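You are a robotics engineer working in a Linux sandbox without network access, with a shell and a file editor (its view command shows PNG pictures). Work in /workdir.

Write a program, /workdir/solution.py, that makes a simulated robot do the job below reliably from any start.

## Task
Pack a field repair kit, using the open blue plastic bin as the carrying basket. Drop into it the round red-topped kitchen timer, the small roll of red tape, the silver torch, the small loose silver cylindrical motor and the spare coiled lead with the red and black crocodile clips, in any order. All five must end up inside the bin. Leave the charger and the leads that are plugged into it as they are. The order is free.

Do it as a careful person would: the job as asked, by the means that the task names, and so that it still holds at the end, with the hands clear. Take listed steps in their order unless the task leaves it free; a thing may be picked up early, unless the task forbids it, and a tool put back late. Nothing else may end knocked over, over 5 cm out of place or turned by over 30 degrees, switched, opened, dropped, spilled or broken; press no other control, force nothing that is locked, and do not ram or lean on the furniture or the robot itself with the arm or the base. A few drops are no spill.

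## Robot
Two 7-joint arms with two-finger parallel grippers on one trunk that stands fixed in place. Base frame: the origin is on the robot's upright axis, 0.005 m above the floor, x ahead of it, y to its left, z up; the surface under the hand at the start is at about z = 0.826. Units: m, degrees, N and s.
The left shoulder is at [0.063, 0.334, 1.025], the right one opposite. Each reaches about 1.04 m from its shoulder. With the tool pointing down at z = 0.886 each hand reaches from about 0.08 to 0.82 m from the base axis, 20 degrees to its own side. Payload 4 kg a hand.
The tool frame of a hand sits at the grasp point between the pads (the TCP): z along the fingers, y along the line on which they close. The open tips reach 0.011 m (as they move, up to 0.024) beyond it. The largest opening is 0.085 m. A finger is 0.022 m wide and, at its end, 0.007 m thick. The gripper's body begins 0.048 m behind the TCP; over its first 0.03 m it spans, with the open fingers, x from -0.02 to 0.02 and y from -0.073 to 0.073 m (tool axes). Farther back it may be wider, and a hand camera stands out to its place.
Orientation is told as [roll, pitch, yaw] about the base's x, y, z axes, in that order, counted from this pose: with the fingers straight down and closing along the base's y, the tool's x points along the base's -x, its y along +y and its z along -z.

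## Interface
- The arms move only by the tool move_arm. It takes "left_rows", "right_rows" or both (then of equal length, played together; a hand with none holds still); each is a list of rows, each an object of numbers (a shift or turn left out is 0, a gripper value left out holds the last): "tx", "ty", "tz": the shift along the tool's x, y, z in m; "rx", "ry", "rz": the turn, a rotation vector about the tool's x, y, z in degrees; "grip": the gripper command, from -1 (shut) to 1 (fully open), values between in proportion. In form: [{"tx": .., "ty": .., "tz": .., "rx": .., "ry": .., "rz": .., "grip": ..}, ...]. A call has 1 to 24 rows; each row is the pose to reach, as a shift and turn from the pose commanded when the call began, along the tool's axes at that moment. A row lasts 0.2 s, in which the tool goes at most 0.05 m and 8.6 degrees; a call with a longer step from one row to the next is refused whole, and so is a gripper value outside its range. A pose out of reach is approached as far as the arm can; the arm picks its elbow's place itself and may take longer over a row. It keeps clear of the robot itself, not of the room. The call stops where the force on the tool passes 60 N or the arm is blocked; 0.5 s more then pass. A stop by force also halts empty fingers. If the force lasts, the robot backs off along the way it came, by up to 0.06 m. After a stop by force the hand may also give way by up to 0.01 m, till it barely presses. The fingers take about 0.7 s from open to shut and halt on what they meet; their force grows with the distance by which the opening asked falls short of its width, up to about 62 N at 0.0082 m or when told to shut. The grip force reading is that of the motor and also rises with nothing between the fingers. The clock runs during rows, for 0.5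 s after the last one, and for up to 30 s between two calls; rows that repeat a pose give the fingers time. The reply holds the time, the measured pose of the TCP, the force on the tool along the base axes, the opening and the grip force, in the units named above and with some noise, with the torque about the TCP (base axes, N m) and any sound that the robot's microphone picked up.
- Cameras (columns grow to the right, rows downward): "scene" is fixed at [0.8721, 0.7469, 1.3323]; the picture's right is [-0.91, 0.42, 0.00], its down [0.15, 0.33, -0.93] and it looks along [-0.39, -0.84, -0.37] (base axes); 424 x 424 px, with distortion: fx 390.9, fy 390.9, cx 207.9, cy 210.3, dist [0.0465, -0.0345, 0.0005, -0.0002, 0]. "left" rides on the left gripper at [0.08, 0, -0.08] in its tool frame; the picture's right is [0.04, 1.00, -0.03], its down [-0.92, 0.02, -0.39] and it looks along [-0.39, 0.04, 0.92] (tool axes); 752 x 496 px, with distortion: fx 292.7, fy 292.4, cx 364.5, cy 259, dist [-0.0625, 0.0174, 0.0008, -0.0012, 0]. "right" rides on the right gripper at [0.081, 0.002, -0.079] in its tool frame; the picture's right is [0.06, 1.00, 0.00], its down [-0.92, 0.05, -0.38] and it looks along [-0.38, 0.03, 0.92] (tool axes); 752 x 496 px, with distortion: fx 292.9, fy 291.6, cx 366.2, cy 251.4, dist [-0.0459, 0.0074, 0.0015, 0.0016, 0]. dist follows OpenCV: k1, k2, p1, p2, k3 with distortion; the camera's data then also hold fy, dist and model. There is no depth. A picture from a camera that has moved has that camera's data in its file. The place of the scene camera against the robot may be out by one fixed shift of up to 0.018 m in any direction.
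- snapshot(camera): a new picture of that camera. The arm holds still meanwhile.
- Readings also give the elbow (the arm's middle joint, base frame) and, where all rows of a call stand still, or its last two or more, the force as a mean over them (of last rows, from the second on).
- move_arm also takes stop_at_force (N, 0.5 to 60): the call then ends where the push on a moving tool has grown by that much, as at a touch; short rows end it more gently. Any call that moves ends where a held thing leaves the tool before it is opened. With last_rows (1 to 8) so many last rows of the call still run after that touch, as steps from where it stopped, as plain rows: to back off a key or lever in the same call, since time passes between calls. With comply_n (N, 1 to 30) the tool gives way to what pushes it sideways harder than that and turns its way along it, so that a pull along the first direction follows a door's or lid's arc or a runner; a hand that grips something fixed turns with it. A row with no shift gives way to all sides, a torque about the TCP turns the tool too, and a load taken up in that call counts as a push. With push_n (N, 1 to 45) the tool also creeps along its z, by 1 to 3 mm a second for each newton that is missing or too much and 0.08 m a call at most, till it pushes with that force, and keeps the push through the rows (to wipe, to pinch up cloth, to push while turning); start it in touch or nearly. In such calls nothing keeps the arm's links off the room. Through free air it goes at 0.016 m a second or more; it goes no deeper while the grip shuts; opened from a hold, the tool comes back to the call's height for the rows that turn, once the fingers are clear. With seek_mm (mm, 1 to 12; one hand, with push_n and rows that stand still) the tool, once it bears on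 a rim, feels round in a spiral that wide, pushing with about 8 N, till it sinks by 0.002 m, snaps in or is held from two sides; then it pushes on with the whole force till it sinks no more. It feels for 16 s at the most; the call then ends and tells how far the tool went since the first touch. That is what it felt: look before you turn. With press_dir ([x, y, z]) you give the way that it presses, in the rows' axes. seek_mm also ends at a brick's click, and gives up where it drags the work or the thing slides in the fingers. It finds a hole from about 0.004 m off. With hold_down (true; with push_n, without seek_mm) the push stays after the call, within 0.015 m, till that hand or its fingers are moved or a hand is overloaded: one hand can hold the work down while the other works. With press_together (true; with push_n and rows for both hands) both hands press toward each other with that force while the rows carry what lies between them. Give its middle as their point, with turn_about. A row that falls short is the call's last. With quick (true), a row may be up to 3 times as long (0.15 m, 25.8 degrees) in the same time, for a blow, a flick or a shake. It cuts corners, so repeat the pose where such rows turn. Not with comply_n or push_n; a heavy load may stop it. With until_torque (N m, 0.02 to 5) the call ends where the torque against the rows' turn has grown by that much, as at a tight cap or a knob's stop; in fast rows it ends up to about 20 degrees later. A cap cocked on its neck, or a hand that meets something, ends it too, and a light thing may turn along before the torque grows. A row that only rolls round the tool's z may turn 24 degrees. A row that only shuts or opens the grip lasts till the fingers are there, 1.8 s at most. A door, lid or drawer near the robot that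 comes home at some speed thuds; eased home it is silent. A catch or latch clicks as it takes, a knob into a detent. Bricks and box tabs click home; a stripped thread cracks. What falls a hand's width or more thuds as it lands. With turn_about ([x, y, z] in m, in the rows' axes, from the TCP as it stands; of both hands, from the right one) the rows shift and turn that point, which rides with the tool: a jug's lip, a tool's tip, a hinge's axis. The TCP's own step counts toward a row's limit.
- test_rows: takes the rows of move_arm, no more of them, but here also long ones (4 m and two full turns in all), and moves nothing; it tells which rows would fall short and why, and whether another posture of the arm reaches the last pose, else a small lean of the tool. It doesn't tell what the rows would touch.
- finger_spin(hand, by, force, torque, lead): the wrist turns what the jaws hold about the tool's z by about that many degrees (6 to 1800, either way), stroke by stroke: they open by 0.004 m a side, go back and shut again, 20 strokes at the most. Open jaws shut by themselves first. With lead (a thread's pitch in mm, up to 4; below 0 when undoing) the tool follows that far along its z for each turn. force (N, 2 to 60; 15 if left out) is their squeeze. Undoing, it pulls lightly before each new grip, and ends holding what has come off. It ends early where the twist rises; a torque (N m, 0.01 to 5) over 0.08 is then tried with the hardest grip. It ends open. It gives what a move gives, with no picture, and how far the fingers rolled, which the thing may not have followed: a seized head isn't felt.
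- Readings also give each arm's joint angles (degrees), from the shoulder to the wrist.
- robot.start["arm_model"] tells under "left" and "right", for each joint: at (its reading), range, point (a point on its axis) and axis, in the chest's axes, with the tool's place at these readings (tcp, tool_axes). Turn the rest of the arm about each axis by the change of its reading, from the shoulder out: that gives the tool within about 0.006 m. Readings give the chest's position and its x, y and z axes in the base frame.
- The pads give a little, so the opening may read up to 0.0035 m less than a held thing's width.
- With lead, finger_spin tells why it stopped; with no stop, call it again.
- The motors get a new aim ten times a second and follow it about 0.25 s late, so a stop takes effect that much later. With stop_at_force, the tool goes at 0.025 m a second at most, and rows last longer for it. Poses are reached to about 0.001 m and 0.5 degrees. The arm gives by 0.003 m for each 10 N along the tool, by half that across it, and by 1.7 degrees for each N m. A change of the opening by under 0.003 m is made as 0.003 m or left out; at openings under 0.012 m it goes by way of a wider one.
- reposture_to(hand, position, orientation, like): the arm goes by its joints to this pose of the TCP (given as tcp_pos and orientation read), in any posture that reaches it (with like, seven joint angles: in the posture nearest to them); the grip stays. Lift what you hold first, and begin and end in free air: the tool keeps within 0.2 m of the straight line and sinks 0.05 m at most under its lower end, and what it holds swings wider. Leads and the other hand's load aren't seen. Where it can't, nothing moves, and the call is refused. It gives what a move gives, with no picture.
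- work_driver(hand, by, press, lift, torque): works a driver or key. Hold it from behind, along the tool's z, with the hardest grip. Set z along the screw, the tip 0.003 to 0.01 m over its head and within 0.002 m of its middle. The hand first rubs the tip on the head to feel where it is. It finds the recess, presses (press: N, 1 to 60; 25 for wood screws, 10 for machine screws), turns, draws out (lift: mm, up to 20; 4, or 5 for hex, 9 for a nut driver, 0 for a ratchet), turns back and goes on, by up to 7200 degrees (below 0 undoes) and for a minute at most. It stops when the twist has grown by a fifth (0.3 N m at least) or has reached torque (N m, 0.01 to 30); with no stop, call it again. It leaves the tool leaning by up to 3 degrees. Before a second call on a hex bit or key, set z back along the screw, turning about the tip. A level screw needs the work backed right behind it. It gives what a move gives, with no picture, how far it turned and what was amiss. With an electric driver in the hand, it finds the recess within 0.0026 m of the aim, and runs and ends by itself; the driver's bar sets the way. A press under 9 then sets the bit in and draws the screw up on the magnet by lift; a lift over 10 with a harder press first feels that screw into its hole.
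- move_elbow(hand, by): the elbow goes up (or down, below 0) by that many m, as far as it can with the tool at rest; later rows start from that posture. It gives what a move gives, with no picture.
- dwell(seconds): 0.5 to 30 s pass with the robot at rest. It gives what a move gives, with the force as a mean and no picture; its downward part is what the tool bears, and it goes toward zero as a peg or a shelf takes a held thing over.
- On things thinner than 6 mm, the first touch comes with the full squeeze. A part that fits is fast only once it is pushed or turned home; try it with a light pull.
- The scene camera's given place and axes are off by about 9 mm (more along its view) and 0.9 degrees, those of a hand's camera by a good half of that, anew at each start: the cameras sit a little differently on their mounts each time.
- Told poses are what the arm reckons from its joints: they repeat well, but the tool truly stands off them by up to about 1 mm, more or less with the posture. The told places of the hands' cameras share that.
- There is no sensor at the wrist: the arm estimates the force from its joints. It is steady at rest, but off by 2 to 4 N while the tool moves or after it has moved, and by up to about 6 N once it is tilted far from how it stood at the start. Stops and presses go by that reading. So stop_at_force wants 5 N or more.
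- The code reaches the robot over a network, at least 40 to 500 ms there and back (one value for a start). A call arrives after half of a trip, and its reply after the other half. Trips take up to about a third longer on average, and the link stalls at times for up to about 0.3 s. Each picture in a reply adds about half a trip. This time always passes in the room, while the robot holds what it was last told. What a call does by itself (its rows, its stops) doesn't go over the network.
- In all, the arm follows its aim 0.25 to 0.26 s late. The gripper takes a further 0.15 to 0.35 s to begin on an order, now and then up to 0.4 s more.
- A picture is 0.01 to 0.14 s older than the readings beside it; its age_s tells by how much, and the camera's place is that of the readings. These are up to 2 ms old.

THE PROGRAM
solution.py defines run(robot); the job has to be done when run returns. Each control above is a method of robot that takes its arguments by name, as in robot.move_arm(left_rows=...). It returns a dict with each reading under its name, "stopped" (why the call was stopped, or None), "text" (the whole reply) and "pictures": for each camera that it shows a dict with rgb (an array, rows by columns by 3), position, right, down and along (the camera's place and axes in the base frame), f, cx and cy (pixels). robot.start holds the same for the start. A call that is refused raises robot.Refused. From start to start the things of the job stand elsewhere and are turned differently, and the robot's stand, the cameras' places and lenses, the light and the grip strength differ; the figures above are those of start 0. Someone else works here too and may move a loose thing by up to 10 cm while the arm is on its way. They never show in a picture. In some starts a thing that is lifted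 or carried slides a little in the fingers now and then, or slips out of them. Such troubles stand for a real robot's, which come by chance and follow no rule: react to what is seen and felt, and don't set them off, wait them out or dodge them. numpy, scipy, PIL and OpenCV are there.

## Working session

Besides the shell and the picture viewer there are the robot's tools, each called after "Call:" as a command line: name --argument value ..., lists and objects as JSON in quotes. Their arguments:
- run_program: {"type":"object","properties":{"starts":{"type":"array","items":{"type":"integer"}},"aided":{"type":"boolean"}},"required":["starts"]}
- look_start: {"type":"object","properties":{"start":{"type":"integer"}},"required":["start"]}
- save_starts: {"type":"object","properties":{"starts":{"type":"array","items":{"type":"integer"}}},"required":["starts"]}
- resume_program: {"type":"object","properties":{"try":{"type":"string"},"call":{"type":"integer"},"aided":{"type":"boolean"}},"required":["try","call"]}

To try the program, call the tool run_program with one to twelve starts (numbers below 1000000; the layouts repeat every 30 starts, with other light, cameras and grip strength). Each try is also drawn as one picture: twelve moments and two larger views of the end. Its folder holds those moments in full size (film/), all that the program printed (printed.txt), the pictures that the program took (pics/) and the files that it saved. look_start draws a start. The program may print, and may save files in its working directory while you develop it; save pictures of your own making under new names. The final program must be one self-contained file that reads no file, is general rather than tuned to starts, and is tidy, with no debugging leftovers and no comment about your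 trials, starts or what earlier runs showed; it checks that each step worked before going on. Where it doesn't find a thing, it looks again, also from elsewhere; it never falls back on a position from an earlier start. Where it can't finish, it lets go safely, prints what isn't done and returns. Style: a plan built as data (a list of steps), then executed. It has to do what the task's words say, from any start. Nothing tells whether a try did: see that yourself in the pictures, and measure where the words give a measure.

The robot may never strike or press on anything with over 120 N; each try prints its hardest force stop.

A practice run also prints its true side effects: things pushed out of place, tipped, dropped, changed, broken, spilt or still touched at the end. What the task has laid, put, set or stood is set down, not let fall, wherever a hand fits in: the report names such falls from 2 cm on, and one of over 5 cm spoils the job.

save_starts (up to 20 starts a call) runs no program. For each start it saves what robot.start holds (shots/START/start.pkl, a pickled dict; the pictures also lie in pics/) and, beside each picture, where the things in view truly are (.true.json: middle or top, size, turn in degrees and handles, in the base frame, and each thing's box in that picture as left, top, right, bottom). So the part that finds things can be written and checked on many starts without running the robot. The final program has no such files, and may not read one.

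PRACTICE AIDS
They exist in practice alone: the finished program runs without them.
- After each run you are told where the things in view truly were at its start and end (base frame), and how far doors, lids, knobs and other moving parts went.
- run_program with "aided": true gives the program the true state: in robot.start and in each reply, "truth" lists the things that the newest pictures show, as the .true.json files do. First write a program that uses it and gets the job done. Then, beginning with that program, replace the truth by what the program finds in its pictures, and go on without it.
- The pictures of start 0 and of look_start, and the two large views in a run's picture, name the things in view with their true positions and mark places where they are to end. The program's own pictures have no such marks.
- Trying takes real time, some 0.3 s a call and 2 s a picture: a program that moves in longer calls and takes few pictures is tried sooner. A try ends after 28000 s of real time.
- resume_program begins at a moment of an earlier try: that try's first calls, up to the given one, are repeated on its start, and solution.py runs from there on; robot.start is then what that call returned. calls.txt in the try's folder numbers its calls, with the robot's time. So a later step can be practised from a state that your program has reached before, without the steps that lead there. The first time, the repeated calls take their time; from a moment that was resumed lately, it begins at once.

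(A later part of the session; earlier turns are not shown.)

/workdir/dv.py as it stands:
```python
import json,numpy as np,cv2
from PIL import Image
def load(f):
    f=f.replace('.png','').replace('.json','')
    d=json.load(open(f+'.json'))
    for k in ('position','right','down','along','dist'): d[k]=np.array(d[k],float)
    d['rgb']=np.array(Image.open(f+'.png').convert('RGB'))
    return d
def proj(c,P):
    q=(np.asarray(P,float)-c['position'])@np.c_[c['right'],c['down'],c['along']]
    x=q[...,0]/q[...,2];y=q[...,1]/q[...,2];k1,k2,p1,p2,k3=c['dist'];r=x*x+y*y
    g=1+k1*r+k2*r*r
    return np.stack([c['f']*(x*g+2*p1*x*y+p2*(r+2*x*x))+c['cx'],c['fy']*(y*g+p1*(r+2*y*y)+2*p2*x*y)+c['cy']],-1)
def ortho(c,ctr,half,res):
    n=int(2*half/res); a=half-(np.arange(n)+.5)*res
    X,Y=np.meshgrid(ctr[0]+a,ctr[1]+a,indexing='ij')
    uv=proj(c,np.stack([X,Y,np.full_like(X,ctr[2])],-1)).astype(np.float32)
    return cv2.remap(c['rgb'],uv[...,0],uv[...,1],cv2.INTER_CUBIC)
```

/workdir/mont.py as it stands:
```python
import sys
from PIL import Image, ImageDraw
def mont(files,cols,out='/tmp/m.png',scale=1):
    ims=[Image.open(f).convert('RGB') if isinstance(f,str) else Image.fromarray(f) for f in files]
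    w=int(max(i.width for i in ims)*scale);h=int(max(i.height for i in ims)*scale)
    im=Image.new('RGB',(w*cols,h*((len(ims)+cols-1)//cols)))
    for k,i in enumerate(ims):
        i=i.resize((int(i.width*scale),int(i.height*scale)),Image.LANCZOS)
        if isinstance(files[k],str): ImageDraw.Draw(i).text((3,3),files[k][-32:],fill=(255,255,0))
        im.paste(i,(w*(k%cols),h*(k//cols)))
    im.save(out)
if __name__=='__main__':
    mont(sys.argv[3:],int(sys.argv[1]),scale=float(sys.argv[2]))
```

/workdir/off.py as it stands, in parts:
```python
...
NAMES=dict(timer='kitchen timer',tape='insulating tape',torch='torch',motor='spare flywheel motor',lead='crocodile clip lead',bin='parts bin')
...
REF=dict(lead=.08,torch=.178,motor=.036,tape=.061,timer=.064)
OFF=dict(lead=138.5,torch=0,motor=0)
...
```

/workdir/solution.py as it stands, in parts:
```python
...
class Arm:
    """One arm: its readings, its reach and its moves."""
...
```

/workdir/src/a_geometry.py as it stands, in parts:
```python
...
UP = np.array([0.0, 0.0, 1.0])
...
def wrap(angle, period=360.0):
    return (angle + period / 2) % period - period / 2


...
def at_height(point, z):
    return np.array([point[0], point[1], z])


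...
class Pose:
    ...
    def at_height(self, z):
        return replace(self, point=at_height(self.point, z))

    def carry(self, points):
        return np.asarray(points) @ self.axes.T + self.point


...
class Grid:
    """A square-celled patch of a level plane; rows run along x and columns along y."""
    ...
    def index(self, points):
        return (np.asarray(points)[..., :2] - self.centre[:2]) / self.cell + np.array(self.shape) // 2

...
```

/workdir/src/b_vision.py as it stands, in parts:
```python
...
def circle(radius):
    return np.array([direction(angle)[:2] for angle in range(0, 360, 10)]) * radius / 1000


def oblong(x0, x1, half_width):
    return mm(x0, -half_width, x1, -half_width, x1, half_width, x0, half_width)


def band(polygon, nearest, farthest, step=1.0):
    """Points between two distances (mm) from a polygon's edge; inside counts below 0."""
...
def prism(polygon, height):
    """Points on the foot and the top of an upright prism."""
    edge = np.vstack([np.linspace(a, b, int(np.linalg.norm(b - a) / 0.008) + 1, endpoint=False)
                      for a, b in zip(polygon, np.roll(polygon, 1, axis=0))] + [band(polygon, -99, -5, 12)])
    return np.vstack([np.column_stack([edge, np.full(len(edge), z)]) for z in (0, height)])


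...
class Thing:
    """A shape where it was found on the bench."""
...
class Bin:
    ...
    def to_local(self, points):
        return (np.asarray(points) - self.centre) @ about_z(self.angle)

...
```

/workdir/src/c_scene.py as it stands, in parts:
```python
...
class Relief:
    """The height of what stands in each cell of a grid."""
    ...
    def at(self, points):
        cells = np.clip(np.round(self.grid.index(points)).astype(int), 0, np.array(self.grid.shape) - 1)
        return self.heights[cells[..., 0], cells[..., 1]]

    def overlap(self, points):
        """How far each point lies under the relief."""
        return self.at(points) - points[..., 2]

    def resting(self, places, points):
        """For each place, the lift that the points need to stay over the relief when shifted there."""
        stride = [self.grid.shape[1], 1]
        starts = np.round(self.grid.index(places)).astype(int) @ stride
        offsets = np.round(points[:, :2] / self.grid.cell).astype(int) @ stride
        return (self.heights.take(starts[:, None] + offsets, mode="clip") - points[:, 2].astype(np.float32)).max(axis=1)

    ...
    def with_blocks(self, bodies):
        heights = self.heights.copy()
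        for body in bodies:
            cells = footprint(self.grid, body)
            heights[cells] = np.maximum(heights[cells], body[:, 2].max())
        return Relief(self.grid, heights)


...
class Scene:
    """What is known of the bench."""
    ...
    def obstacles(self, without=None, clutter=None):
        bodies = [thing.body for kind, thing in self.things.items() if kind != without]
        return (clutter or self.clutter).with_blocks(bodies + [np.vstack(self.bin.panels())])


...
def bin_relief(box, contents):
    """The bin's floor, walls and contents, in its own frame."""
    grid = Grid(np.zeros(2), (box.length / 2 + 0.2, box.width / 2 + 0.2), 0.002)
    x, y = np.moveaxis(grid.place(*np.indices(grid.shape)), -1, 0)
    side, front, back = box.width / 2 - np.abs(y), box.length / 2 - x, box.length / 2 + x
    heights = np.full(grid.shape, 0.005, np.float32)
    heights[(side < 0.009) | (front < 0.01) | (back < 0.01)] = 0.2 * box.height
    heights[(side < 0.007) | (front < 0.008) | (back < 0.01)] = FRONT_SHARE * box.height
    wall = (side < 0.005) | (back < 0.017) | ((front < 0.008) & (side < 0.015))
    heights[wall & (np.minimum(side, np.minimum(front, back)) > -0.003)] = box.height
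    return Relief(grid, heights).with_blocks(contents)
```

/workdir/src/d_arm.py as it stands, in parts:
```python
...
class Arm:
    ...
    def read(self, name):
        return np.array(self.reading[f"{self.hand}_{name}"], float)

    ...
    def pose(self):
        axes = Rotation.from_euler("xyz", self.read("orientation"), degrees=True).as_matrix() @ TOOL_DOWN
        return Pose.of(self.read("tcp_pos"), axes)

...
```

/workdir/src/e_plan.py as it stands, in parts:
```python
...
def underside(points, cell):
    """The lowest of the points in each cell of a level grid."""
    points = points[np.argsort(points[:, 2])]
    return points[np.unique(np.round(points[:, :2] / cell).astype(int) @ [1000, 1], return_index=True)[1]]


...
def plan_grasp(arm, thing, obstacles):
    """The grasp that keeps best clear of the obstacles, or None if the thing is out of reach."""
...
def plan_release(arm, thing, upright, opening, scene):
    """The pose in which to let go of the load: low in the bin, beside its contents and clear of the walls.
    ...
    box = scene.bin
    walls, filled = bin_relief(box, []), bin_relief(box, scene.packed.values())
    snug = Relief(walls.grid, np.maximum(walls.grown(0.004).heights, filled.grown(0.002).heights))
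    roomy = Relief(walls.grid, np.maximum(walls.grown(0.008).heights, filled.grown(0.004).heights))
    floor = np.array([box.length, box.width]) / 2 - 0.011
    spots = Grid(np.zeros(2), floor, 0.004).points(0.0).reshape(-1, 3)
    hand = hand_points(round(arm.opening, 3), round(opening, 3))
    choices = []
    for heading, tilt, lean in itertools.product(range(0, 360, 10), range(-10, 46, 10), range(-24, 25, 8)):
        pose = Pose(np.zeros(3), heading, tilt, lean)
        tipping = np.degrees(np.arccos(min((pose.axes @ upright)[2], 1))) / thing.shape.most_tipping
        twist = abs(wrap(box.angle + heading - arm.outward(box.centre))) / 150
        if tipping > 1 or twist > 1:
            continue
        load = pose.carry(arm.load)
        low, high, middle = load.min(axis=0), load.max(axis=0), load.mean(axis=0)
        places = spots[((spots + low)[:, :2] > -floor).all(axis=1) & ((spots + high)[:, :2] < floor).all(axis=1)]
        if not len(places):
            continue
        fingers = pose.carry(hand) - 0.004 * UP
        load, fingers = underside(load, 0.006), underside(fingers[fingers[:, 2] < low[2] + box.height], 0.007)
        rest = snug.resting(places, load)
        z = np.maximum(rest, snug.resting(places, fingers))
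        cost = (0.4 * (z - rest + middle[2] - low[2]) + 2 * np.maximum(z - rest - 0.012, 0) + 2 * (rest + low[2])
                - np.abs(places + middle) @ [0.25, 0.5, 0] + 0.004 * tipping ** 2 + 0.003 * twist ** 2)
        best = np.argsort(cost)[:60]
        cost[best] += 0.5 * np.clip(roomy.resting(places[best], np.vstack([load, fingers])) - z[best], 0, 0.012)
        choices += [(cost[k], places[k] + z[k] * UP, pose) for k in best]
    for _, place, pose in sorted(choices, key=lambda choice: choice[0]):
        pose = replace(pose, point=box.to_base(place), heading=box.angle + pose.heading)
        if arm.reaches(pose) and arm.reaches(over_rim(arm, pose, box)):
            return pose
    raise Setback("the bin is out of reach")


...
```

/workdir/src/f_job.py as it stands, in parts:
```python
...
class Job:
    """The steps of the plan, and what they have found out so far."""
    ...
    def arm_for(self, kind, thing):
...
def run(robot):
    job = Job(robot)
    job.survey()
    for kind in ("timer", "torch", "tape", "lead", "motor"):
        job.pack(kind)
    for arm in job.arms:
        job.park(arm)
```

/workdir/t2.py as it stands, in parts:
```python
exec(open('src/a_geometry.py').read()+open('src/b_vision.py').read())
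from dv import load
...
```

```bash
cd /workdir && cat > t11.py <<'E'
exec(open('off.py').read())
order=sys.argv[1].split(',');o=[]
for s in map(int,sys.argv[2].split(',')):
    T={}
    for f in glob.glob(f'shots/{s}/pics/*.true.json'):
        d=json.load(open(f))
        for t in (d if isinstance(d,list) else d['things']): T[t['name']]=t
    class R: start=pickle.load(open(f'shots/{s}/start.pkl','rb'))
    z=T['kitchen timer']['foot_top_z'][0]
    job=Job(R);sc=job.scene=Scene(z);t=T['parts bin']
    sc.bin=Bin(at_height(t['centre'],z),t['yaw']-90,t['size'][1],t['size'][0]-.001,t['size'][2]-.003)
    for k in SHAPES:
        t=T[NAMES[k]];sc.things[k]=Thing(SHAPES[k][0],at_height(t['centre'],z),t['yaw']+OFF.get(k,0),t['size'][0]/REF[k],1)
    g=Grid(*BENCH,.002);sc.clutter=Relief(g,np.full(g.shape,z,np.float32))
    out='%2d %s'%(s,T['parts bin']['size']);im=np.zeros((270,400,3),np.uint8);px=lambda p:np.round(p[:,:2]*[1500,-1500]+[200,135]).astype(np.int32)
    cv2.polylines(im,[px(oblong(-sc.bin.length*500,sc.bin.length*500,sc.bin.width*500))],True,(80,80,255),2)
    for k in order:
        th=sc.things[k];a=job.arm_for(k,th);g=plan_grasp(a,th,sc.obstacles(k))
        a.load=(th.body-g.pose.point)@g.pose.axes;a.reading=dict(a.reading);a.reading[a.hand+'_opening']=g.width
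        p=plan_release(a,th,UP@g.pose.axes,g.width+.01,sc);b=sc.bin.to_local(p.carry(a.load));up=b[:,2].mean()-.005-(th.body[:,2].mean()-z)
        fall=-bin_relief(sc.bin,sc.packed.values()).overlap(b).max();sup=b[:,2].min()-fall-.005
        b[:,2]=th.body[:,2]-z;b[:,2]+=bin_relief(sc.bin,sc.packed.values()).overlap(b).max();sc.packed[k]=b;a.load=None;del sc.things[k]
        out+=' | %s up%2d f%2d s%2d %4d/%2d/%3d'%(k[:2],up*1000,fall*1000,sup*1000,wrap(p.heading-sc.bin.angle),p.tilt,p.lean)
        for q in px(b):cv2.circle(im,tuple(q.tolist()),2,dict(timer=(255,0,0),tape=(255,150,0),torch=(200,200,200),lead=(255,0,255),motor=(0,255,0))[k],-1)
    print(out);o.append(im)
mont(o,4)
E
python - <<'E'
s=open('/workdir/src/c_scene.py').read()
s=s.replace('''    return Relief(grid, heights).with_blocks(contents)
''','''    tops = np.zeros_like(heights)
    for body in contents:
        np.maximum.at(tops, tuple(np.round(grid.index(body)).astype(int).T), body[:, 2])
    return Relief(grid, np.maximum(heights, cv2.morphologyEx(tops, cv2.MORPH_CLOSE, np.ones((7, 7), np.uint8))))
''')
open('/workdir/src/c_scene.py','w').write(s)
s=open('/workdir/src/e_plan.py').read()
s=s.replace("range(-24, 25, 8)","range(-32, 33, 8)")
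open('/workdir/src/e_plan.py','w').write(s)
E
(python t11.py timer,torch,tape,lead,motor 1,3,4,6,9,12,13,14 > /tmp/a.txt; cp /tmp/m.png /tmp/m1.png) ; python t11.py torch,timer,tape,lead,motor 1,3,4,6,9,12,13,14; echo; cat /tmp/a.txt; cp /tmp/m.png /tmp/m2.png; python mont.py 1 .9 /tmp/m2.png /tmp/m1.png
```

```text
 1 [0.144, 0.216, 0.115] | to up 7 f 6 s 0 -170/10/ 16 | ti up 3 f 0 s 0  100/10/  8 | ta up44 f22 s 9  -60/-10/ 24 | le up45 f10 s13   40/40/  8 | mo up24 f18 s 0  -10/-10/ 16
 3 [0.164, 0.236, 0.139] | to up10 f 8 s 0  170/10/-24 | ti up16 f16 s 0 -100/10/  0 | ta up32 f17 s 0 -140/40/  0 | le up34 f 6 s 5 -170/20/ 16 | mo up18 f 4 s 5   90/10/-16
 4 [0.134, 0.226, 0.111] | to up54 f15 s 0  -20/40/ 16 | ti up14 f10 s 0  -80/10/ -8 | ta up36 f18 s 5  -90/ 0/ 24 | le up35 f 6 s21  -60/20/  8 | mo up23 f23 s 0  -90/10/  0
 6 [0.16, 0.243, 0.132] | to up13 f10 s 0    0/10/ 32 | ti up 9 f 9 s 0  -70/10/  0 | ta up37 f20 s 0  -40/ 0/-32 | le up39 f15 s 4  150/10/ 24 | mo up33 f 2 s22 -100/10/-32
 9 [0.159, 0.228, 0.125] | to up10 f 8 s 0    0/10/-24 | ti up 4 f 0 s 0  110/10/ -8 | ta up38 f23 s 0   50/10/ 32 | le up33 f 5 s 9    0/ 0/ 16 | mo up32 f 4 s20  -80/30/ 24
12 [0.149, 0.244, 0.133] | to up12 f 0 s 0 -180/ 0/-24 | ti up10 f 6 s 0  -80/10/  8 | ta up27 f17 s 0  -90/-10/  0 | le up32 f 8 s 3 -140/10/-16 | mo up30 f22 s 2  -80/ 0/-32
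13 [0.136, 0.22, 0.122] | to up40 f14 s 0  150/-10/  0 | ti up30 f26 s 0   90/10/ -8 | ta up37 f22 s 3   90/ 0/ 24 | le up46 f 9 s21   40/-10/  0 | mo up20 f18 s 0   90/ 0/  0
14 [0.148, 0.212, 0.125] | to up12 f 0 s 0    0/ 0/ 24 | ti up 4 f 0 s 0  -80/10/  8 | ta up44 f24 s 5  130/10/ 32 | le up40 f 5 s18   90/ 0/ 16 | mo up37 f 4 s27  100/ 0/ 24

 1 [0.144, 0.216, 0.115] | ti up 3 f 0 s 0  -80/10/  8 | to up54 f17 s 0 -180/40/-24 | ta up46 f 3 s30  100/ 0/-24 | le up45 f24 s 0 -140/40/  8 | mo up27 f10 s13  -90/ 0/ -8
 3 [0.164, 0.236, 0.139] | ti up15 f10 s 0  120/10/ -8 | to up53 f14 s 0 -160/40/ 16 | ta up25 f14 s 0  140/30/  0 | le up26 f 5 s 6  140/30/-16 | mo up26 f20 s 0 -180/30/ 24
 4 [0.134, 0.226, 0.111] | ti up 8 f 8 s 0  -70/10/  0 | to up39 f20 s 0   30/20/ -8 | ta up41 f17 s 9  -90/ 0/-32 | le up41 f 9 s18 -110/30/ -8 | mo up20 f18 s 0 -100/ 0/  0
 6 [0.16, 0.243, 0.132] | ti up10 f10 s 0  -70/10/  0 | to up13 f10 s 0    0/10/ 32 | ta up25 f15 s 0  -50/10/-16 | le up41 f12 s 7   30/ 0/ -8 | mo up26 f 1 s17  -80/10/ 16
 9 [0.159, 0.228, 0.125] | ti up 5 f 1 s 0  -80/10/  8 | to up 5 f-42 s45    0/10/  8 | ta up77 f12 s50  -60/-10/-24 | le up69 f 6 s40  -90/-10/  8 | mo up50 f46 s 0   90/20/  8
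12 [0.149, 0.244, 0.133] | ti up13 f 9 s 0  -80/10/  8 | to up12 f 0 s 0    0/ 0/ 24 | ta up27 f23 s 0  -60/10/ -8 | le up37 f 9 s 6 -100/10/-24 | mo up29 f27 s 0 -110/ 0/  0
13 [0.136, 0.22, 0.122] | ti up 4 f 0 s 0   80/ 0/  0 | to up44 f 5 s12 -180/-10/  8 | ta up78 f 8 s54   80/-10/ 32 | le up79 f12 s49   10/40/ 16 | mo up63 f58 s 0  100/-10/  8
14 [0.148, 0.212, 0.125] | ti up 4 f 0 s 0   80/10/ -8 | to up35 f22 s 0 -180/ 0/ 16 | ta up49 f21 s12 -130/ 0/-32 | le up49 f10 s21 -110/ 0/ 24 | mo up25 f 4 s20  -90/10/  8
```

View /tmp/m.png

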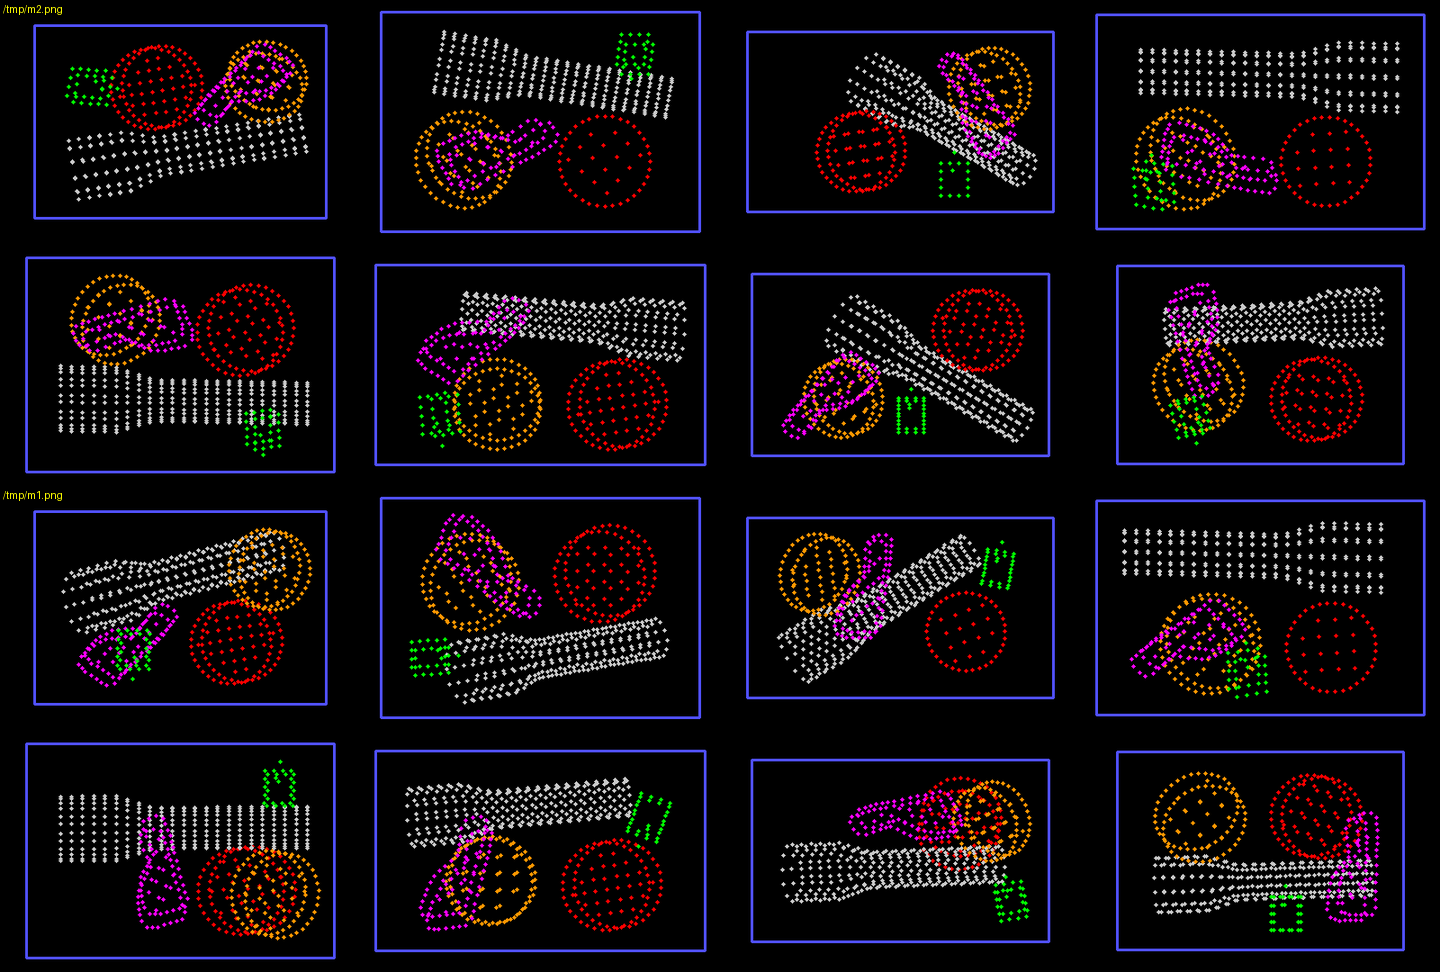

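```bash
cd /workdir && python - <<'E'
s=open('src/e_plan.py').read()
a=s.index("        fingers = pose.carry(hand)");b=s.index("        best = np.argsort(cost)")
s=s[:a]+'''        settled = Rotation.align_vectors([UP], [pose.axes @ upright])[0].apply(load - middle)
        rest = filled.resting(places, underside(settled + middle, 0.006))
        fingers = pose.carry(hand) - 0.004 * UP
        body = underside(np.vstack([load, fingers[fingers[:, 2] < low[2] + box.height]]), 0.005)
        z = snug.resting(places, body)
        fall, support = np.maximum(z - rest, 0), rest + middle[2] + settled[:, 2].min()
        cost = (0.4 * fall + np.maximum(fall - 0.014, 0) + 1.5 * support - np.abs(places + middle) @ [0.25, 0.6, 0]
                + 0.004 * tipping ** 2 + 0.003 * twist ** 2)
'''+s[b:]
s=s.replace("np.vstack([load, fingers])) - z[best]","body) - z[best]")
open('src/e_plan.py','w').write(s)
s=open('src/b_vision.py').read()
s=s.replace("band(polygon, -99, -5, 12)","band(polygon, -99, -3, 7)")
open('src/b_vision.py','w').write(s)
s=open('src/f_job.py').read()
s=s.replace('("timer", "torch", "tape"','("torch", "timer", "tape"')
open('src/f_job.py','w').write(s)
E
cat > src/x_log.py <<'E'


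import pickle as _pk, time as _time, sys as _sys
_LOG=[];_T={};_EV=[]
_NAMES=dict(timer='kitchen timer',tape='insulating tape',torch='torch',motor='spare flywheel motor',lead='crocodile clip lead',bin='parts bin')
def _where():
    f=_sys._getframe(2);o=[];k=''
    while f:
        if type(f.f_locals.get('self')).__name__=='Job':
            o.append(f.f_code.co_name);k=k or f.f_locals.get('kind','')
        f=f.f_back
    return k+':'+'<'.join(o[:3])
class _Rob:
    def __init__(s,r): s.r=r;s.start=r.start;s.Refused=r.Refused;s.n=0;s.f=open('log.txt','w');s.pos={}
    def __getattr__(s,name):
        def call(**k):
            s.n+=1
            rep=getattr(s.r,name)(**k);s.last=rep
            h='left' if 'left_rows' in k else 'right' if 'right_rows' in k else k.get('hand') or k.get('camera')
            line='%3d %s %s %s'%(s.n,name[:4],h,_where())
            if name!='snapshot':
                line+=' t%.0f p%s o%.4f g%.0f F%s %s'%(rep['t'],np.round(rep[h+'_tcp_pos'],3).tolist(),rep[h+'_opening'],rep[h+'_gripper_force'],np.round(rep[h+'_force'],1).tolist(),'STOP '+str(rep['stopped']) if rep['stopped'] else '')
            for t in rep.get('truth') or []:
                _T[t['name']]=t
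                if t['name'] in _NAMES.values():
                    old=s.pos.get(t['name'])
                    if old is not None and np.linalg.norm(np.array(old)-t['centre'])>.004: line+='\n        ~ %s %s yaw%s tilt%s'%(t['name'],t['centre'],t['yaw'],t['tilt'])
                    if old is None or np.linalg.norm(np.array(old)-t['centre'])>.004: s.pos[t['name']]=t['centre']
            s.f.write(line+'\n');s.f.flush()
            return rep
        return call
_look=Arm.look
def _look2(self):
    v=_look(self)
    _LOG.append(dict(hand=self.hand,tag=_where(),n=self.robot.n,pos=v.told_place,point=self.pose.point,axes=self.pose.axes,opening=self.opening,load=self.load,mount=self.mount,truth=self.robot.last.get('truth'),t=self.reading['t']))
    _pk.dump(_LOG,open('views.pkl','wb'))
    return v
Arm.look=_look2
_R=[]
def _note(*a): _R[0].f.write('    # '+' '.join(map(str,a))+'\n');_R[0].f.flush()
def _th(t): return '(%s a%.0f s%.2f f%.2f)'%(np.round(t.centre[:2],3).tolist(),wrap(t.angle),t.scale,t.fit)
def _po(p): return '(%s h%.0f t%.0f l%.0f)'%(np.round(p.point,3).tolist(),wrap(p.heading),p.tilt,p.lean)
def _bx(b): return b and '(%s a%.1f %.3f %.3f %.3f)'%(np.round(b.centre,3).tolist(),wrap(b.angle),b.length,b.width,b.height)
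def _spy(name,show,skip=()):
    f=globals()[name]
    def g(*a,**k):
        r=f(*a,**k)
        if _sys._getframe(1).f_code.co_name not in skip: _note(name,show(r,*a))
        return r
    globals()[name]=g
_spy('sightings',lambda r,k,*a:k+' '+' '.join(map(_th,r[:3])))
_spy('fine_fit',lambda r,*a:_th(r),('sightings','<listcomp>'))
_spy('plan_grasp',lambda r,a,*x:a.hand+(' %s w%.3f o%.3f c%.1f'%(_po(r.pose),r.width,r.opening,r.cost) if r else ' none'))
_spy('plan_release',lambda r,*a:_po(r))
_spy('find_bin',lambda r,*a:_bx(r))
_spy('fit_rim',lambda r,*a:_bx(r[0])+str(r[1]),('find_bin','<listcomp>'))
_spy('calibrate',lambda r,v,m,z:'%.4f %.5f %s'%(*r,np.round(m[0]*1000,1)))
_run=run
def run(robot):
    _R.append(_Rob(robot));_run(_R[0])
E
cat > mk.sh <<'E'
cd /workdir; cat src/[a-w]_*.py src/x_log.py > solution.py
E
sh mk.sh; python t11.py torch,timer,tape,lead,motor 1,3,4,13
```

```text
 1 [0.144, 0.216, 0.115] | to up25 f11 s 0 -180/ 0/  0 | ti up40 f 8 s31  -90/10/  0 | ta up45 f 8 s29  -80/10/ 16 | le up54 f19 s28  -20/10/ 24 | mo up30 f28 s 0  -90/10/ -8
 3 [0.164, 0.236, 0.139] | to up10 f 8 s 0  170/10/-24 | ti up16 f16 s 0 -100/10/  0 | ta up27 f20 s 0 -130/20/  8 | le up25 f 0 s17 -140/40/  0 | mo up19 f12 s 1   90/30/-16
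 4 [0.134, 0.226, 0.111] | to up34 f27 s 0    0/ 0/ -8 | ti up36 f 6 s30  -80/10/  0 | ta up31 f 1 s30  -90/10/  0 | le up41 f34 s 0   70/10/ 32 | mo up23 f 4 s15  -90/ 0/-16
13 [0.136, 0.22, 0.122] | to up33 f19 s 0 -180/ 0/  0 | ti up31 f 1 s30   70/10/  0 | ta up45 f 5 s31   80/ 0/-16 | le up54 f12 s34   60/10/ 24 | mo up33 f22 s 6   90/ 0/-24
```

Call:
run_program --starts '[0,1]' --aided true

```text
start 0: the program ran to its end; ended at 384 s after 164 calls; force stops 0; side effects: none; picture: runs/007_start0/film.png
truly, at the start (base frame, m): crocodile clip lead middle [0.864, -0.097, 0.836], turned -96.0 degrees; parts bin middle [0.463, -0.18, 0.888], turned -177.0 degrees; torch middle [0.54, 0.247, 0.849], turned -58.0 degrees; kitchen timer middle [0.695, 0.131, 0.847], turned 140.0 degrees; insulating tape middle [0.601, -0.261, 0.838], turned 109.0 degrees; spare flywheel motor middle [0.736, -0.208, 0.837], turned 67.0 degrees; timer dial middle [0.695, 0.131, 0.878], turned to 0.0 degrees (shut 0.0, open 355.0)
truly, at the end (base frame, m): crocodile clip lead middle [0.432, -0.233, 0.855], turned 153.0 degrees; parts bin middle [0.463, -0.18, 0.888], turned -176.0 degrees; torch middle [0.505, -0.153, 0.853], turned -86.0 degrees; kitchen timer middle [0.436, -0.129, 0.847], turned -2.0 degrees; insulating tape middle [0.437, -0.222, 0.839], turned 98.0 degrees; spare flywheel motor middle [0.506, -0.28, 0.838], turned 3.0 degrees; rev button middle [0.616, -0.609, 0.857], slid to -0.0 (shut 0.0, open 0.002); right flywheel middle [0.67, -0.598, 0.875], turned to 0.0 degrees (shut 0.0, open 360.0); left flywheel middle [0.674, -0.557, 0.875], turned to 0.0 degrees (shut 0.0, open 360.0)
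truly, parts that move: timer dial turns from 0 (shut) to 355 (open) degrees: 0 at the start, 0 to 0 on the way, 0 at the end; rev button slides from 0 (shut) to 2 (open) mm: -0 at the start, -0 to -0 on the way, -0 at the end; right flywheel turns from 0 (shut) to 360 (open) degrees: 0 at the start, 0 to 0 on the way, 0 at the end; left flywheel turns from 0 (shut) to 360 (open) degrees: 0 at the start, 0 to 0 on the way, 0 at the end; cell button slides from 0 (shut) to 2 (open) mm: -0 at the start, -0 to -0 on the way, -0 at the end; charger start button slides from 0 (shut) to 2 (open) mm: -0 at the start, -0 to -0 on the way, -0 at the end; charge current dial turns from 0 (shut) to 250 (open) degrees: 50 at the start, 50 to 50 on the way, 50 at the end; magazine follower slides from 0 (shut) to 69 (open) mm: -0 at the start, -0 to -0 on the way, -0 at the end

start 1: the program ran to its end; ended at 338 s after 140 calls; force stops 0; side effects: none; picture: runs/007_start1/film.png
truly, at the start (base frame, m): crocodile clip lead middle [0.738, -0.076, 0.786], turned -87.0 degrees; parts bin middle [0.372, -0.092, 0.834], turned 173.0 degrees; torch middle [0.36, 0.239, 0.8], turned -50.0 degrees; kitchen timer middle [0.549, -0.007, 0.796], turned 14.0 degrees; insulating tape middle [0.564, -0.414, 0.789], turned 161.0 degrees; spare flywheel motor middle [0.593, -0.121, 0.787], turned -175.0 degrees; timer dial middle [0.549, -0.007, 0.826], turned to 0.0 degrees (shut 0.0, open 355.0); yellow pack main plug middle [0.593, 0.165, 0.784], turned 74.0 degrees; charge current dial middle [0.644, 0.009, 0.81], turned to 50.0 degrees (shut 0.0, open 250.0); yellow pack black wire middle [0.644, 0.141, 0.785]; yellow pack red wire middle [0.646,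 0.144, 0.785]; yellow pack black balance wire middle [0.654, 0.135, 0.781]; yellow pack balance plug middle [0.646, 0.173, 0.782], turned 7.0 degrees; yellow pack yellow balance wire middle [0.656, 0.136, 0.781]; yellow pack white balance wire middle [0.657, 0.136, 0.781]; yellow pack red balance wire middle [0.659, 0.137, 0.781]
truly, at the end (base frame, m): crocodile clip lead middle [0.34, -0.048, 0.787], turned 117.0 degrees; parts bin middle [0.372, -0.092, 0.834], turned 173.0 degrees; torch middle [0.388, -0.079, 0.803], turned -87.0 degrees; kitchen timer middle [0.347, -0.121, 0.813], turned -55.0 degrees; insulating tape middle [0.416, -0.027, 0.804], turned 145.0 degrees; spare flywheel motor middle [0.42, -0.091, 0.791], turned 123.0 degrees; rev button middle [0.583, -0.579, 0.806], slid to -0.0 (shut 0.0, open 0.001); right flywheel middle [0.63, -0.562, 0.823], turned to 0.0 degrees (shut 0.0, open 360.0); left flywheel middle [0.628, -0.523, 0.823], turned to 0.0 degrees (shut 0.0, open 360.0); marker pen middle [0.509, 0.337, 0.788], turned -75.0 degrees
truly, parts that move: timer dial turns from 0 (shut) to 355 (open) degrees: 0 at the start, 0 to 0.9 on the way, 0.5 at the end; charge current dial turns from 0 (shut) to 250 (open) degrees: 50 at the start, 50 to 50 on the way, 50 at the end; rev button slides from 0 (shut) to 1 (open) mm: -0 at the start, -0 to -0 on the way, -0 at the end; right flywheel turns from 0 (shut) to 360 (open) degrees: 0 at the start, 0 to 0 on the way, 0 at the end; left flywheel turns from 0 (shut) to 360 (open) degrees: 0 at the start, 0 to 0 on the way, 0 at the end; cell button slides from 0 (shut) to 1 (open) mm: -0 at the start, -0 to -0 on the way, -0 at the end; charger start button slides from 0 (shut) to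 1 (open) mm: -0 at the start, -0 to -0 on the way, -0 at the end; upper feed lip turns from 0 (shut) to 10 (open) degrees: -0 at the start, -0 to -0 on the way, -0 at the end
```

View /workdir/runs/007_start0/film.png

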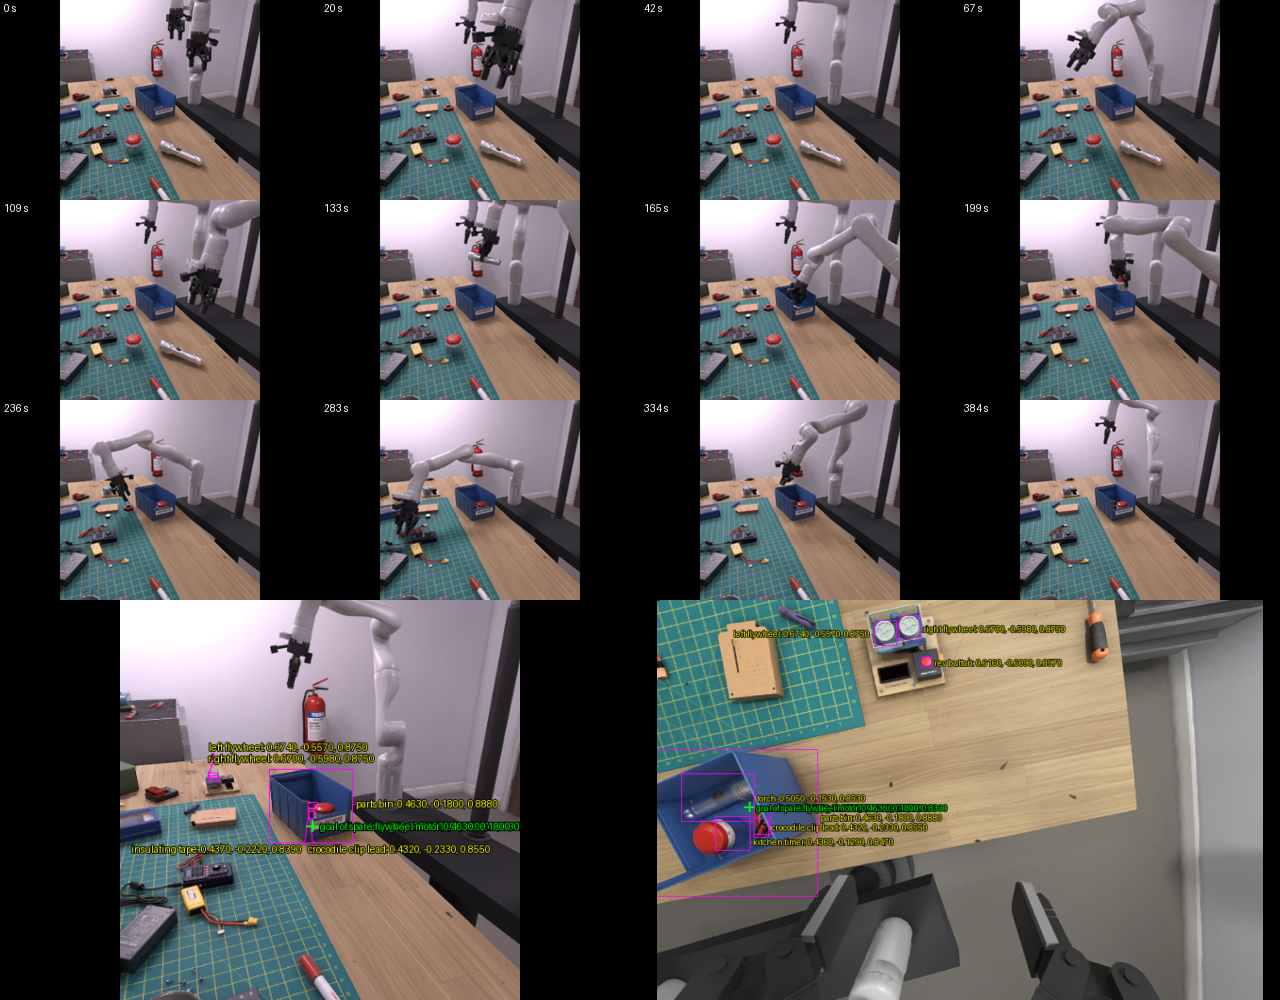

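```bash
cd /workdir && grep -v sweep runs/007_start0/log.txt | cut -c1-170 | head -150; cat runs/007_start*/printed.txt | head
```

```text
  1 repo left :survey t7 p[0.36, 0.56, 1.193] o0.0853 g0 F[0.2, 0.2, -0.8] 
  2 repo right :survey t14 p[0.36, -0.56, 1.193] o0.0853 g0 F[1.0, -0.4, 2.0] 
    # calibrate 0.8289 0.00015 [-2.4  1.7  6.7  1.6 -4.6 -5.5]
    # calibrate 0.8296 0.00025 [  3.8  -4.5 -12.1   0.9   4.8   4.9]
    # find_bin ([0.461, -0.179, 0.829] a93.5 0.238 0.153 0.122)
    # sightings timer ([0.695, 0.13] a-5 s1.03 f0.93) ([0.857, -0.553] a1 s1.18 f0.67) ([1.049, -0.529] a18 s0.80 f0.52)
    # sightings tape ([0.6, -0.26] a5 s1.04 f0.89)
    # sightings torch ([0.54, 0.244] a-56 s1.00 f0.74) ([0.685, 0.377] a-84 s0.80 f0.52) ([1.035, 0.547] a-103 s0.80 f0.46)
    # sightings motor ([0.736, -0.203] a66 s1.06 f0.82) ([0.68, 0.432] a96 s1.04 f0.73) ([0.686, 0.37] a-83 s1.01 f0.70)
    # sightings lead ([0.86, -0.096] a43 s1.05 f0.74) ([0.876, -0.572] a-69 s1.16 f0.67) ([0.841, -0.551] a16 s1.00 f0.64)
    # plan_grasp left ([0.541, 0.243, 0.856] h-56 t10 l0) w0.031 o0.053 c0.1
    # plan_grasp right ([0.544, 0.236, 0.859] h124 t20 l-6) w0.031 o0.053 c2.8
 45 move left torch:travel<look_at<locate t109 p[0.483, 0.254, 1.041] o0.0853 g0 F[-0.7, 2.9, -0.1] 
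 46 snap left torch:look_at<locate<pack
    # sightings torch ([0.541, 0.243] a-56 s0.99 f0.75) ([0.679, 0.365] a-84 s0.80 f0.53) ([0.358, 0.295] a-99 s0.84 f0.44)
    # plan_grasp left ([0.541, 0.242, 0.856] h-56 t10 l0) w0.031 o0.053 c0.1
 47 move left torch:grip<pack t112 p[0.483, 0.254, 1.042] o0.0531 g0 F[-0.6, 2.7, 0.0] 
 48 move left torch:travel<grip<pack t115 p[0.542, 0.242, 0.944] o0.0531 g0 F[-0.9, 1.2, 1.8] 
 49 snap left torch:grip<pack
    # fine_fit ([0.54, 0.245] a-56 s0.98 f0.76)
 50 move left torch:grip<pack t116 p[0.542, 0.241, 0.917] o0.0531 g0 F[-2.0, 0.6, 1.9] 
 51 move left torch:grip<pack t120 p[0.541, 0.242, 0.856] o0.0531 g0 F[-1.5, 0.3, 1.8] 
 52 move left torch:grip<pack t122 p[0.541, 0.242, 0.856] o0.0315 g61 F[-1.9, 0.0, 1.1] 
 53 move left torch:deliver<pack t123 p[0.542, 0.242, 0.881] o0.0315 g62 F[-1.0, 2.0, -3.4] 
        ~ torch [0.539, 0.246, 0.874] yaw-57.0 tilt0
 54 snap left torch:deliver<pack
    # plan_release ([0.488, -0.166, 0.875] h-86 t0 l32)
 55 move left torch:travel<deliver<pack t129 p[0.489, -0.166, 1.016] o0.0315 g62 F[-2.9, 1.4, -1.9] 
        ~ torch [0.492, -0.159, 1.012] yaw-81.0 tilt33
 56 snap left torch:deliver<pack
    # fit_rim ([0.461, -0.179, 0.829] a93.5 0.238 0.153 0.122)[9 2 0 0]
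 57 move left torch:travel<look_at<deliver t133 p[0.425, -0.133, 1.155] o0.0315 g62 F[0.7, 0.9, -3.1] 
        ~ torch [0.423, -0.129, 1.148] yaw-53.0 tilt4
 58 snap left torch:look_at<deliver<pack
    # find_bin None
    # plan_release ([0.488, -0.166, 0.875] h-86 t0 l32)
 59 move left torch:travel<deliver<pack t138 p[0.488, -0.165, 1.015] o0.0315 g62 F[-3.1, 1.2, -3.2] 
        ~ torch [0.491, -0.159, 1.01] yaw-82.0 tilt33
 60 snap left torch:deliver<pack
    # fit_rim ([0.461, -0.179, 0.829] a93.6 0.238 0.153 0.122)[9 2 0 0]
 61 move left torch:travel<look_at<deliver t143 p[0.425, -0.133, 1.154] o0.0315 g62 F[-0.4, 1.9, -2.0] 
        ~ torch [0.422, -0.13, 1.148] yaw-53.0 tilt4
 62 snap left torch:look_at<deliver<pack
    # find_bin None
    # plan_release ([0.488, -0.166, 0.875] h-86 t0 l32)
 63 move left torch:travel<deliver<pack t148 p[0.489, -0.166, 1.015] o0.0315 g61 F[-1.9, 0.6, -3.9] 
        ~ torch [0.492, -0.16, 1.011] yaw-82.0 tilt33
 64 snap left torch:deliver<pack
    # fit_rim ([0.461, -0.179, 0.829] a93.7 0.238 0.153 0.122)[8 1 0 0]
 65 move left torch:travel<look_at<deliver t152 p[0.424, -0.133, 1.154] o0.0315 g62 F[0.6, 0.7, -2.2] 
        ~ torch [0.422, -0.129, 1.148] yaw-53.0 tilt4
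 66 snap left torch:look_at<deliver<pack
    # find_bin None
 67 move left torch:deliver<pack t159 p[0.455, -0.15, 1.018] o0.0315 g62 F[0.1, 0.9, -1.9] 
        ~ torch [0.455, -0.144, 1.012] yaw-68.0 tilt16
 68 move left torch:deliver<pack t165 p[0.487, -0.166, 0.881] o0.0315 g62 F[-0.3, 1.9, -1.9] 
        ~ torch [0.49, -0.159, 0.876] yaw-81.0 tilt32
 69 move left torch:deliver<pack t166 p[0.488, -0.165, 0.875] o0.0315 g62 F[-1.6, 1.5, -1.4] 
        ~ torch [0.491, -0.159, 0.87] yaw-82.0 tilt33
 70 move left torch:deliver<pack t168 p[0.488, -0.165, 0.875] o0.0437 g0 F[-2.0, 0.7, -1.5] 
        ~ torch [0.505, -0.154, 0.853] yaw-86.0 tilt0
 71 move left torch:deliver<pack t171 p[0.488, -0.165, 1.015] o0.0437 g0 F[-2.2, 1.8, -2.2] 
 72 move left torch:deliver<pack t172 p[0.488, -0.165, 1.015] o0.0848 g0 F[-1.9, 1.7, -2.0] 
 73 move left torch:travel<look_at<deliver t176 p[0.425, -0.132, 1.094] o0.0848 g0 F[-1.2, 0.7, -0.8] 
 74 snap left torch:look_at<deliver<pack
    # find_bin ([0.462, -0.179, 0.829] a93.5 0.238 0.153 0.122)
    # plan_grasp left ([0.693, 0.131, 0.866] h-20 t10 l0) w0.066 o0.085 c0.0
    # plan_grasp right ([0.692, 0.128, 0.867] h40 t20 l0) w0.066 o0.085 c0.4
 75 move left timer:travel<look_at<locate t181 p[0.637, 0.148, 0.971] o0.0848 g0 F[-0.6, 0.3, 0.8] 
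 76 snap left timer:look_at<locate<pack
    # sightings timer ([0.694, 0.13] a6 s1.04 f0.97) ([0.69, 0.299] a36 s0.80 f0.44)
    # plan_grasp left ([0.693, 0.13, 0.866] h-24 t10 l0) w0.067 o0.085 c0.0
 77 move left timer:grip<pack t182 p[0.637, 0.148, 0.972] o0.0848 g0 F[-0.5, 0.4, 0.7] 
 78 move left timer:travel<grip<pack t184 p[0.693, 0.13, 0.971] o0.0848 g0 F[-1.0, 2.0, 0.6] 
 79 snap left timer:grip<pack
    # fine_fit ([0.693, 0.13] a6 s1.05 f0.97)
 80 move left timer:grip<pack t185 p[0.693, 0.13, 0.943] o0.0848 g0 F[-0.9, 2.1, -1.0] 
 81 move left timer:grip<pack t190 p[0.693, 0.13, 0.866] o0.0848 g0 F[-0.8, 1.2, 0.8] 
 82 move left timer:grip<pack t192 p[0.694, 0.13, 0.866] o0.0645 g60 F[-1.0, 1.5, 1.0] 
 83 move left timer:deliver<pack t193 p[0.694, 0.131, 0.89] o0.0645 g60 F[-0.9, -0.7, -2.5] 
        ~ kitchen timer [0.695, 0.13, 0.871] yaw140.0 tilt0
 84 snap left timer:deliver<pack
    # plan_release ([0.435, -0.133, 0.88] h-166 t10 l0)
 85 move left timer:travel<deliver<pack t199 p[0.435, -0.134, 1.013] o0.0645 g60 F[-0.8, 1.6, -2.6] 
        ~ kitchen timer [0.434, -0.134, 0.993] yaw-2.0 tilt0
 86 move left timer:travel<deliver<pack t200 p[0.434, -0.133, 1.013] o0.0645 g60 F[0.8, 1.2, -1.8] 
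 87 snap left timer:deliver<pack
    # fit_rim ([0.462, -0.179, 0.829] a93.2 0.238 0.153 0.122)[ 0  0  9 24]
 88 move left timer:deliver<pack t206 p[0.434, -0.132, 0.881] o0.0645 g60 F[-0.4, 0.9, 0.1] 
        ~ kitchen timer [0.433, -0.133, 0.861] yaw-2.0 tilt0
 89 move left timer:deliver<pack t207 p[0.435, -0.133, 0.88] o0.0645 g60 F[-0.9, 0.6, -2.0] 
 90 move left timer:deliver<pack t208 p[0.435, -0.133, 0.88] o0.0773 g0 F[-1.1, 0.8, -0.3] 
        ~ kitchen timer [0.436, -0.129, 0.847] yaw-2.0 tilt0
 91 move left timer:deliver<pack t211 p[0.435, -0.132, 1.013] o0.0773 g0 F[-1.3, 1.0, 0.0] 
 92 move left timer:deliver<pack t212 p[0.435, -0.132, 1.013] o0.0853 g0 F[-1.0, 0.8, -0.1] 
 93 move left timer:travel<look_at<deliver t217 p[0.425, -0.133, 1.095] o0.0853 g0 F[-1.6, 0.5, -1.4] 
 94 snap left timer:look_at<deliver<pack
    # find_bin ([0.461, -0.18, 0.829] a93.6 0.238 0.153 0.122)
    # plan_grasp left ([0.597, -0.258, 0.86] h-10 t20 l-12) w0.063 o0.085 c85.6
    # plan_grasp right ([0.603, -0.262, 0.853] h155 t25 l0) w0.063 o0.085 c2.5
 95 move left tape:park<travel<look_at t224 p[0.362, 0.532, 1.19] o0.0853 g0 F[1.1, -1.3, 1.0] 
 96 move left tape:park<travel<look_at t225 p[0.36, 0.559, 1.193] o0.0853 g0 F[-0.2, -0.2, -1.5] 
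 97 move right tape:travel<look_at<locate t229 p[0.542, -0.268, 1.011] o0.0853 g0 F[-0.2, -1.0, -0.2] 
 98 snap right tape:look_at<locate<pack
    # sightings tape ([0.6, -0.261] a3 s1.03 f0.95)
    # plan_grasp right ([0.603, -0.262, 0.853] h153 t25 l0) w0.063 o0.085 c2.3
 99 move right tape:grip<pack t231 p[0.542, -0.268, 1.011] o0.0853 g0 F[-0.2, -1.0, -0.1] 
100 move right tape:travel<grip<pack t236 p[0.604, -0.262, 0.913] o0.0853 g0 F[2.0, -1.5, 0.4] 
101 move right tape:travel<grip<pack t237 p[0.603, -0.262, 0.913] o0.0853 g0 F[1.9, -1.1, -0.1] 
102 snap right tape:grip<pack
    # fine_fit ([0.602, -0.26] a19 s1.03 f0.96)
103 move right tape:grip<pack t239 p[0.602, -0.262, 0.884] o0.0853 g0 F[0.8, -1.2, -1.5] 
104 move right tape:grip<pack t241 p[0.603, -0.262, 0.853] o0.0853 g0 F[2.5, -2.1, 1.9] 
105 move right tape:grip<pack t243 p[0.603, -0.262, 0.854] o0.0592 g60 F[2.6, -1.8, 1.8] 
106 move right tape:deliver<pack t244 p[0.604, -0.262, 0.878] o0.0592 g61 F[1.6, -2.0, -1.7] 
        ~ insulating tape [0.601, -0.261, 0.863] yaw109.0 tilt0
107 snap right tape:deliver<pack
    # plan_release ([0.439, -0.213, 0.891] h154 t10 l8)
108 move right tape:travel<deliver<pack t251 p[0.439, -0.214, 1.009] o0.0592 g61 F[3.0, -3.2, -1.6] 
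        ~ insulating tape [0.439, -0.217, 0.993] yaw110.0 tilt17
109 snap right tape:deliver<pack
    # fit_rim ([0.464, -0.178, 0.829] a93.5 0.238 0.153 0.122)[ 0  7 24  3]
110 move right tape:deliver<pack t257 p[0.44, -0.212, 0.891] o0.0592 g61 F[-0.6, -2.0, 1.4] 
        ~ insulating tape [0.44, -0.215, 0.875] yaw110.0 tilt17
111 move right tape:deliver<pack t258 p[0.44, -0.212, 0.891] o0.0712 g0 F[-0.6, -2.1, 1.7] 
        ~ insulating tape [0.438, -0.22, 0.839] yaw96.0 tilt0
112 move right tape:deliver<pack t261 p[0.439, -0.212, 1.01] o0.0712 g0 F[0.6, -1.6, -2.7] 
113 move right tape:deliver<pack t262 p[0.439, -0.213, 1.01] o0.0848 g0 F[0.7, -1.0, -2.1] 
114 move right tape:travel<look_at<deliver t268 p[0.407, -0.2, 1.094] o0.0853 g0 F[0.4, -0.9, 0.1] 
115 snap right tape:look_at<deliver<pack
    # find_bin ([0.462, -0.18, 0.829] a93.8 0.238 0.153 0.122)
    # plan_grasp left none
    # plan_grasp right ([0.875, -0.08, 0.856] h43 t35 l0) w0.037 o0.059 c5.6
116 move right lead:travel<look_at<locate t272 p[0.794, -0.116, 0.982] o0.0853 g0 F[0.0, 0.4, -0.9] 
117 snap right lead:look_at<locate<pack
    # sightings lead ([0.863, -0.097] a43 s1.02 f0.81) ([0.793, 0.027] a-26 s0.93 f0.44) ([0.799, -0.024] a-23 s0.80 f0.43)
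    # plan_grasp right ([0.877, -0.081, 0.856] h43 t35 l0) w0.036 o0.058 c3.8
118 move right lead:grip<pack t275 p[0.793, -0.116, 0.983] o0.0580 g0 F[-0.1, 0.5, -0.9] 
119 move right lead:travel<grip<pack t278 p[0.876, -0.082, 0.913] o0.0580 g0 F[-0.6, -0.7, 1.6] 
120 snap right lead:grip<pack
    # fine_fit ([0.865, -0.097] a43 s0.99 f0.74)
121 move right lead:grip<pack t279 p[0.877, -0.081, 0.885] o0.0580 g0 F[0.7, 0.0, 0.8] 
122 move right lead:grip<pack t281 p[0.877, -0.081, 0.856] o0.0580 g0 F[0.4, 0.9, 0.6] 
123 move right lead:grip<pack t283 p[0.877, -0.081, 0.856] o0.0367 g62 F[0.3, 0.8, 0.7] 
124 move right lead:deliver<pack t284 p[0.877, -0.081, 0.882] o0.0367 g62 F[-0.2, -0.2, 0.1] 
        ~ crocodile clip lead [0.864, -0.097, 0.861] yaw-96.0 tilt0
125 snap right lead:deliver<pack
    # plan_release ([0.454, -0.24, 0.909] h-66 t40 l-32)
126 move right lead:travel<deliver<pack t292 p[0.452, -0.238, 1.009] o0.0359 g62 F[2.6, -1.7, 1.3] 
        ~ crocodile clip lead [0.435, -0.226, 0.99] yaw148.0 tilt32
```

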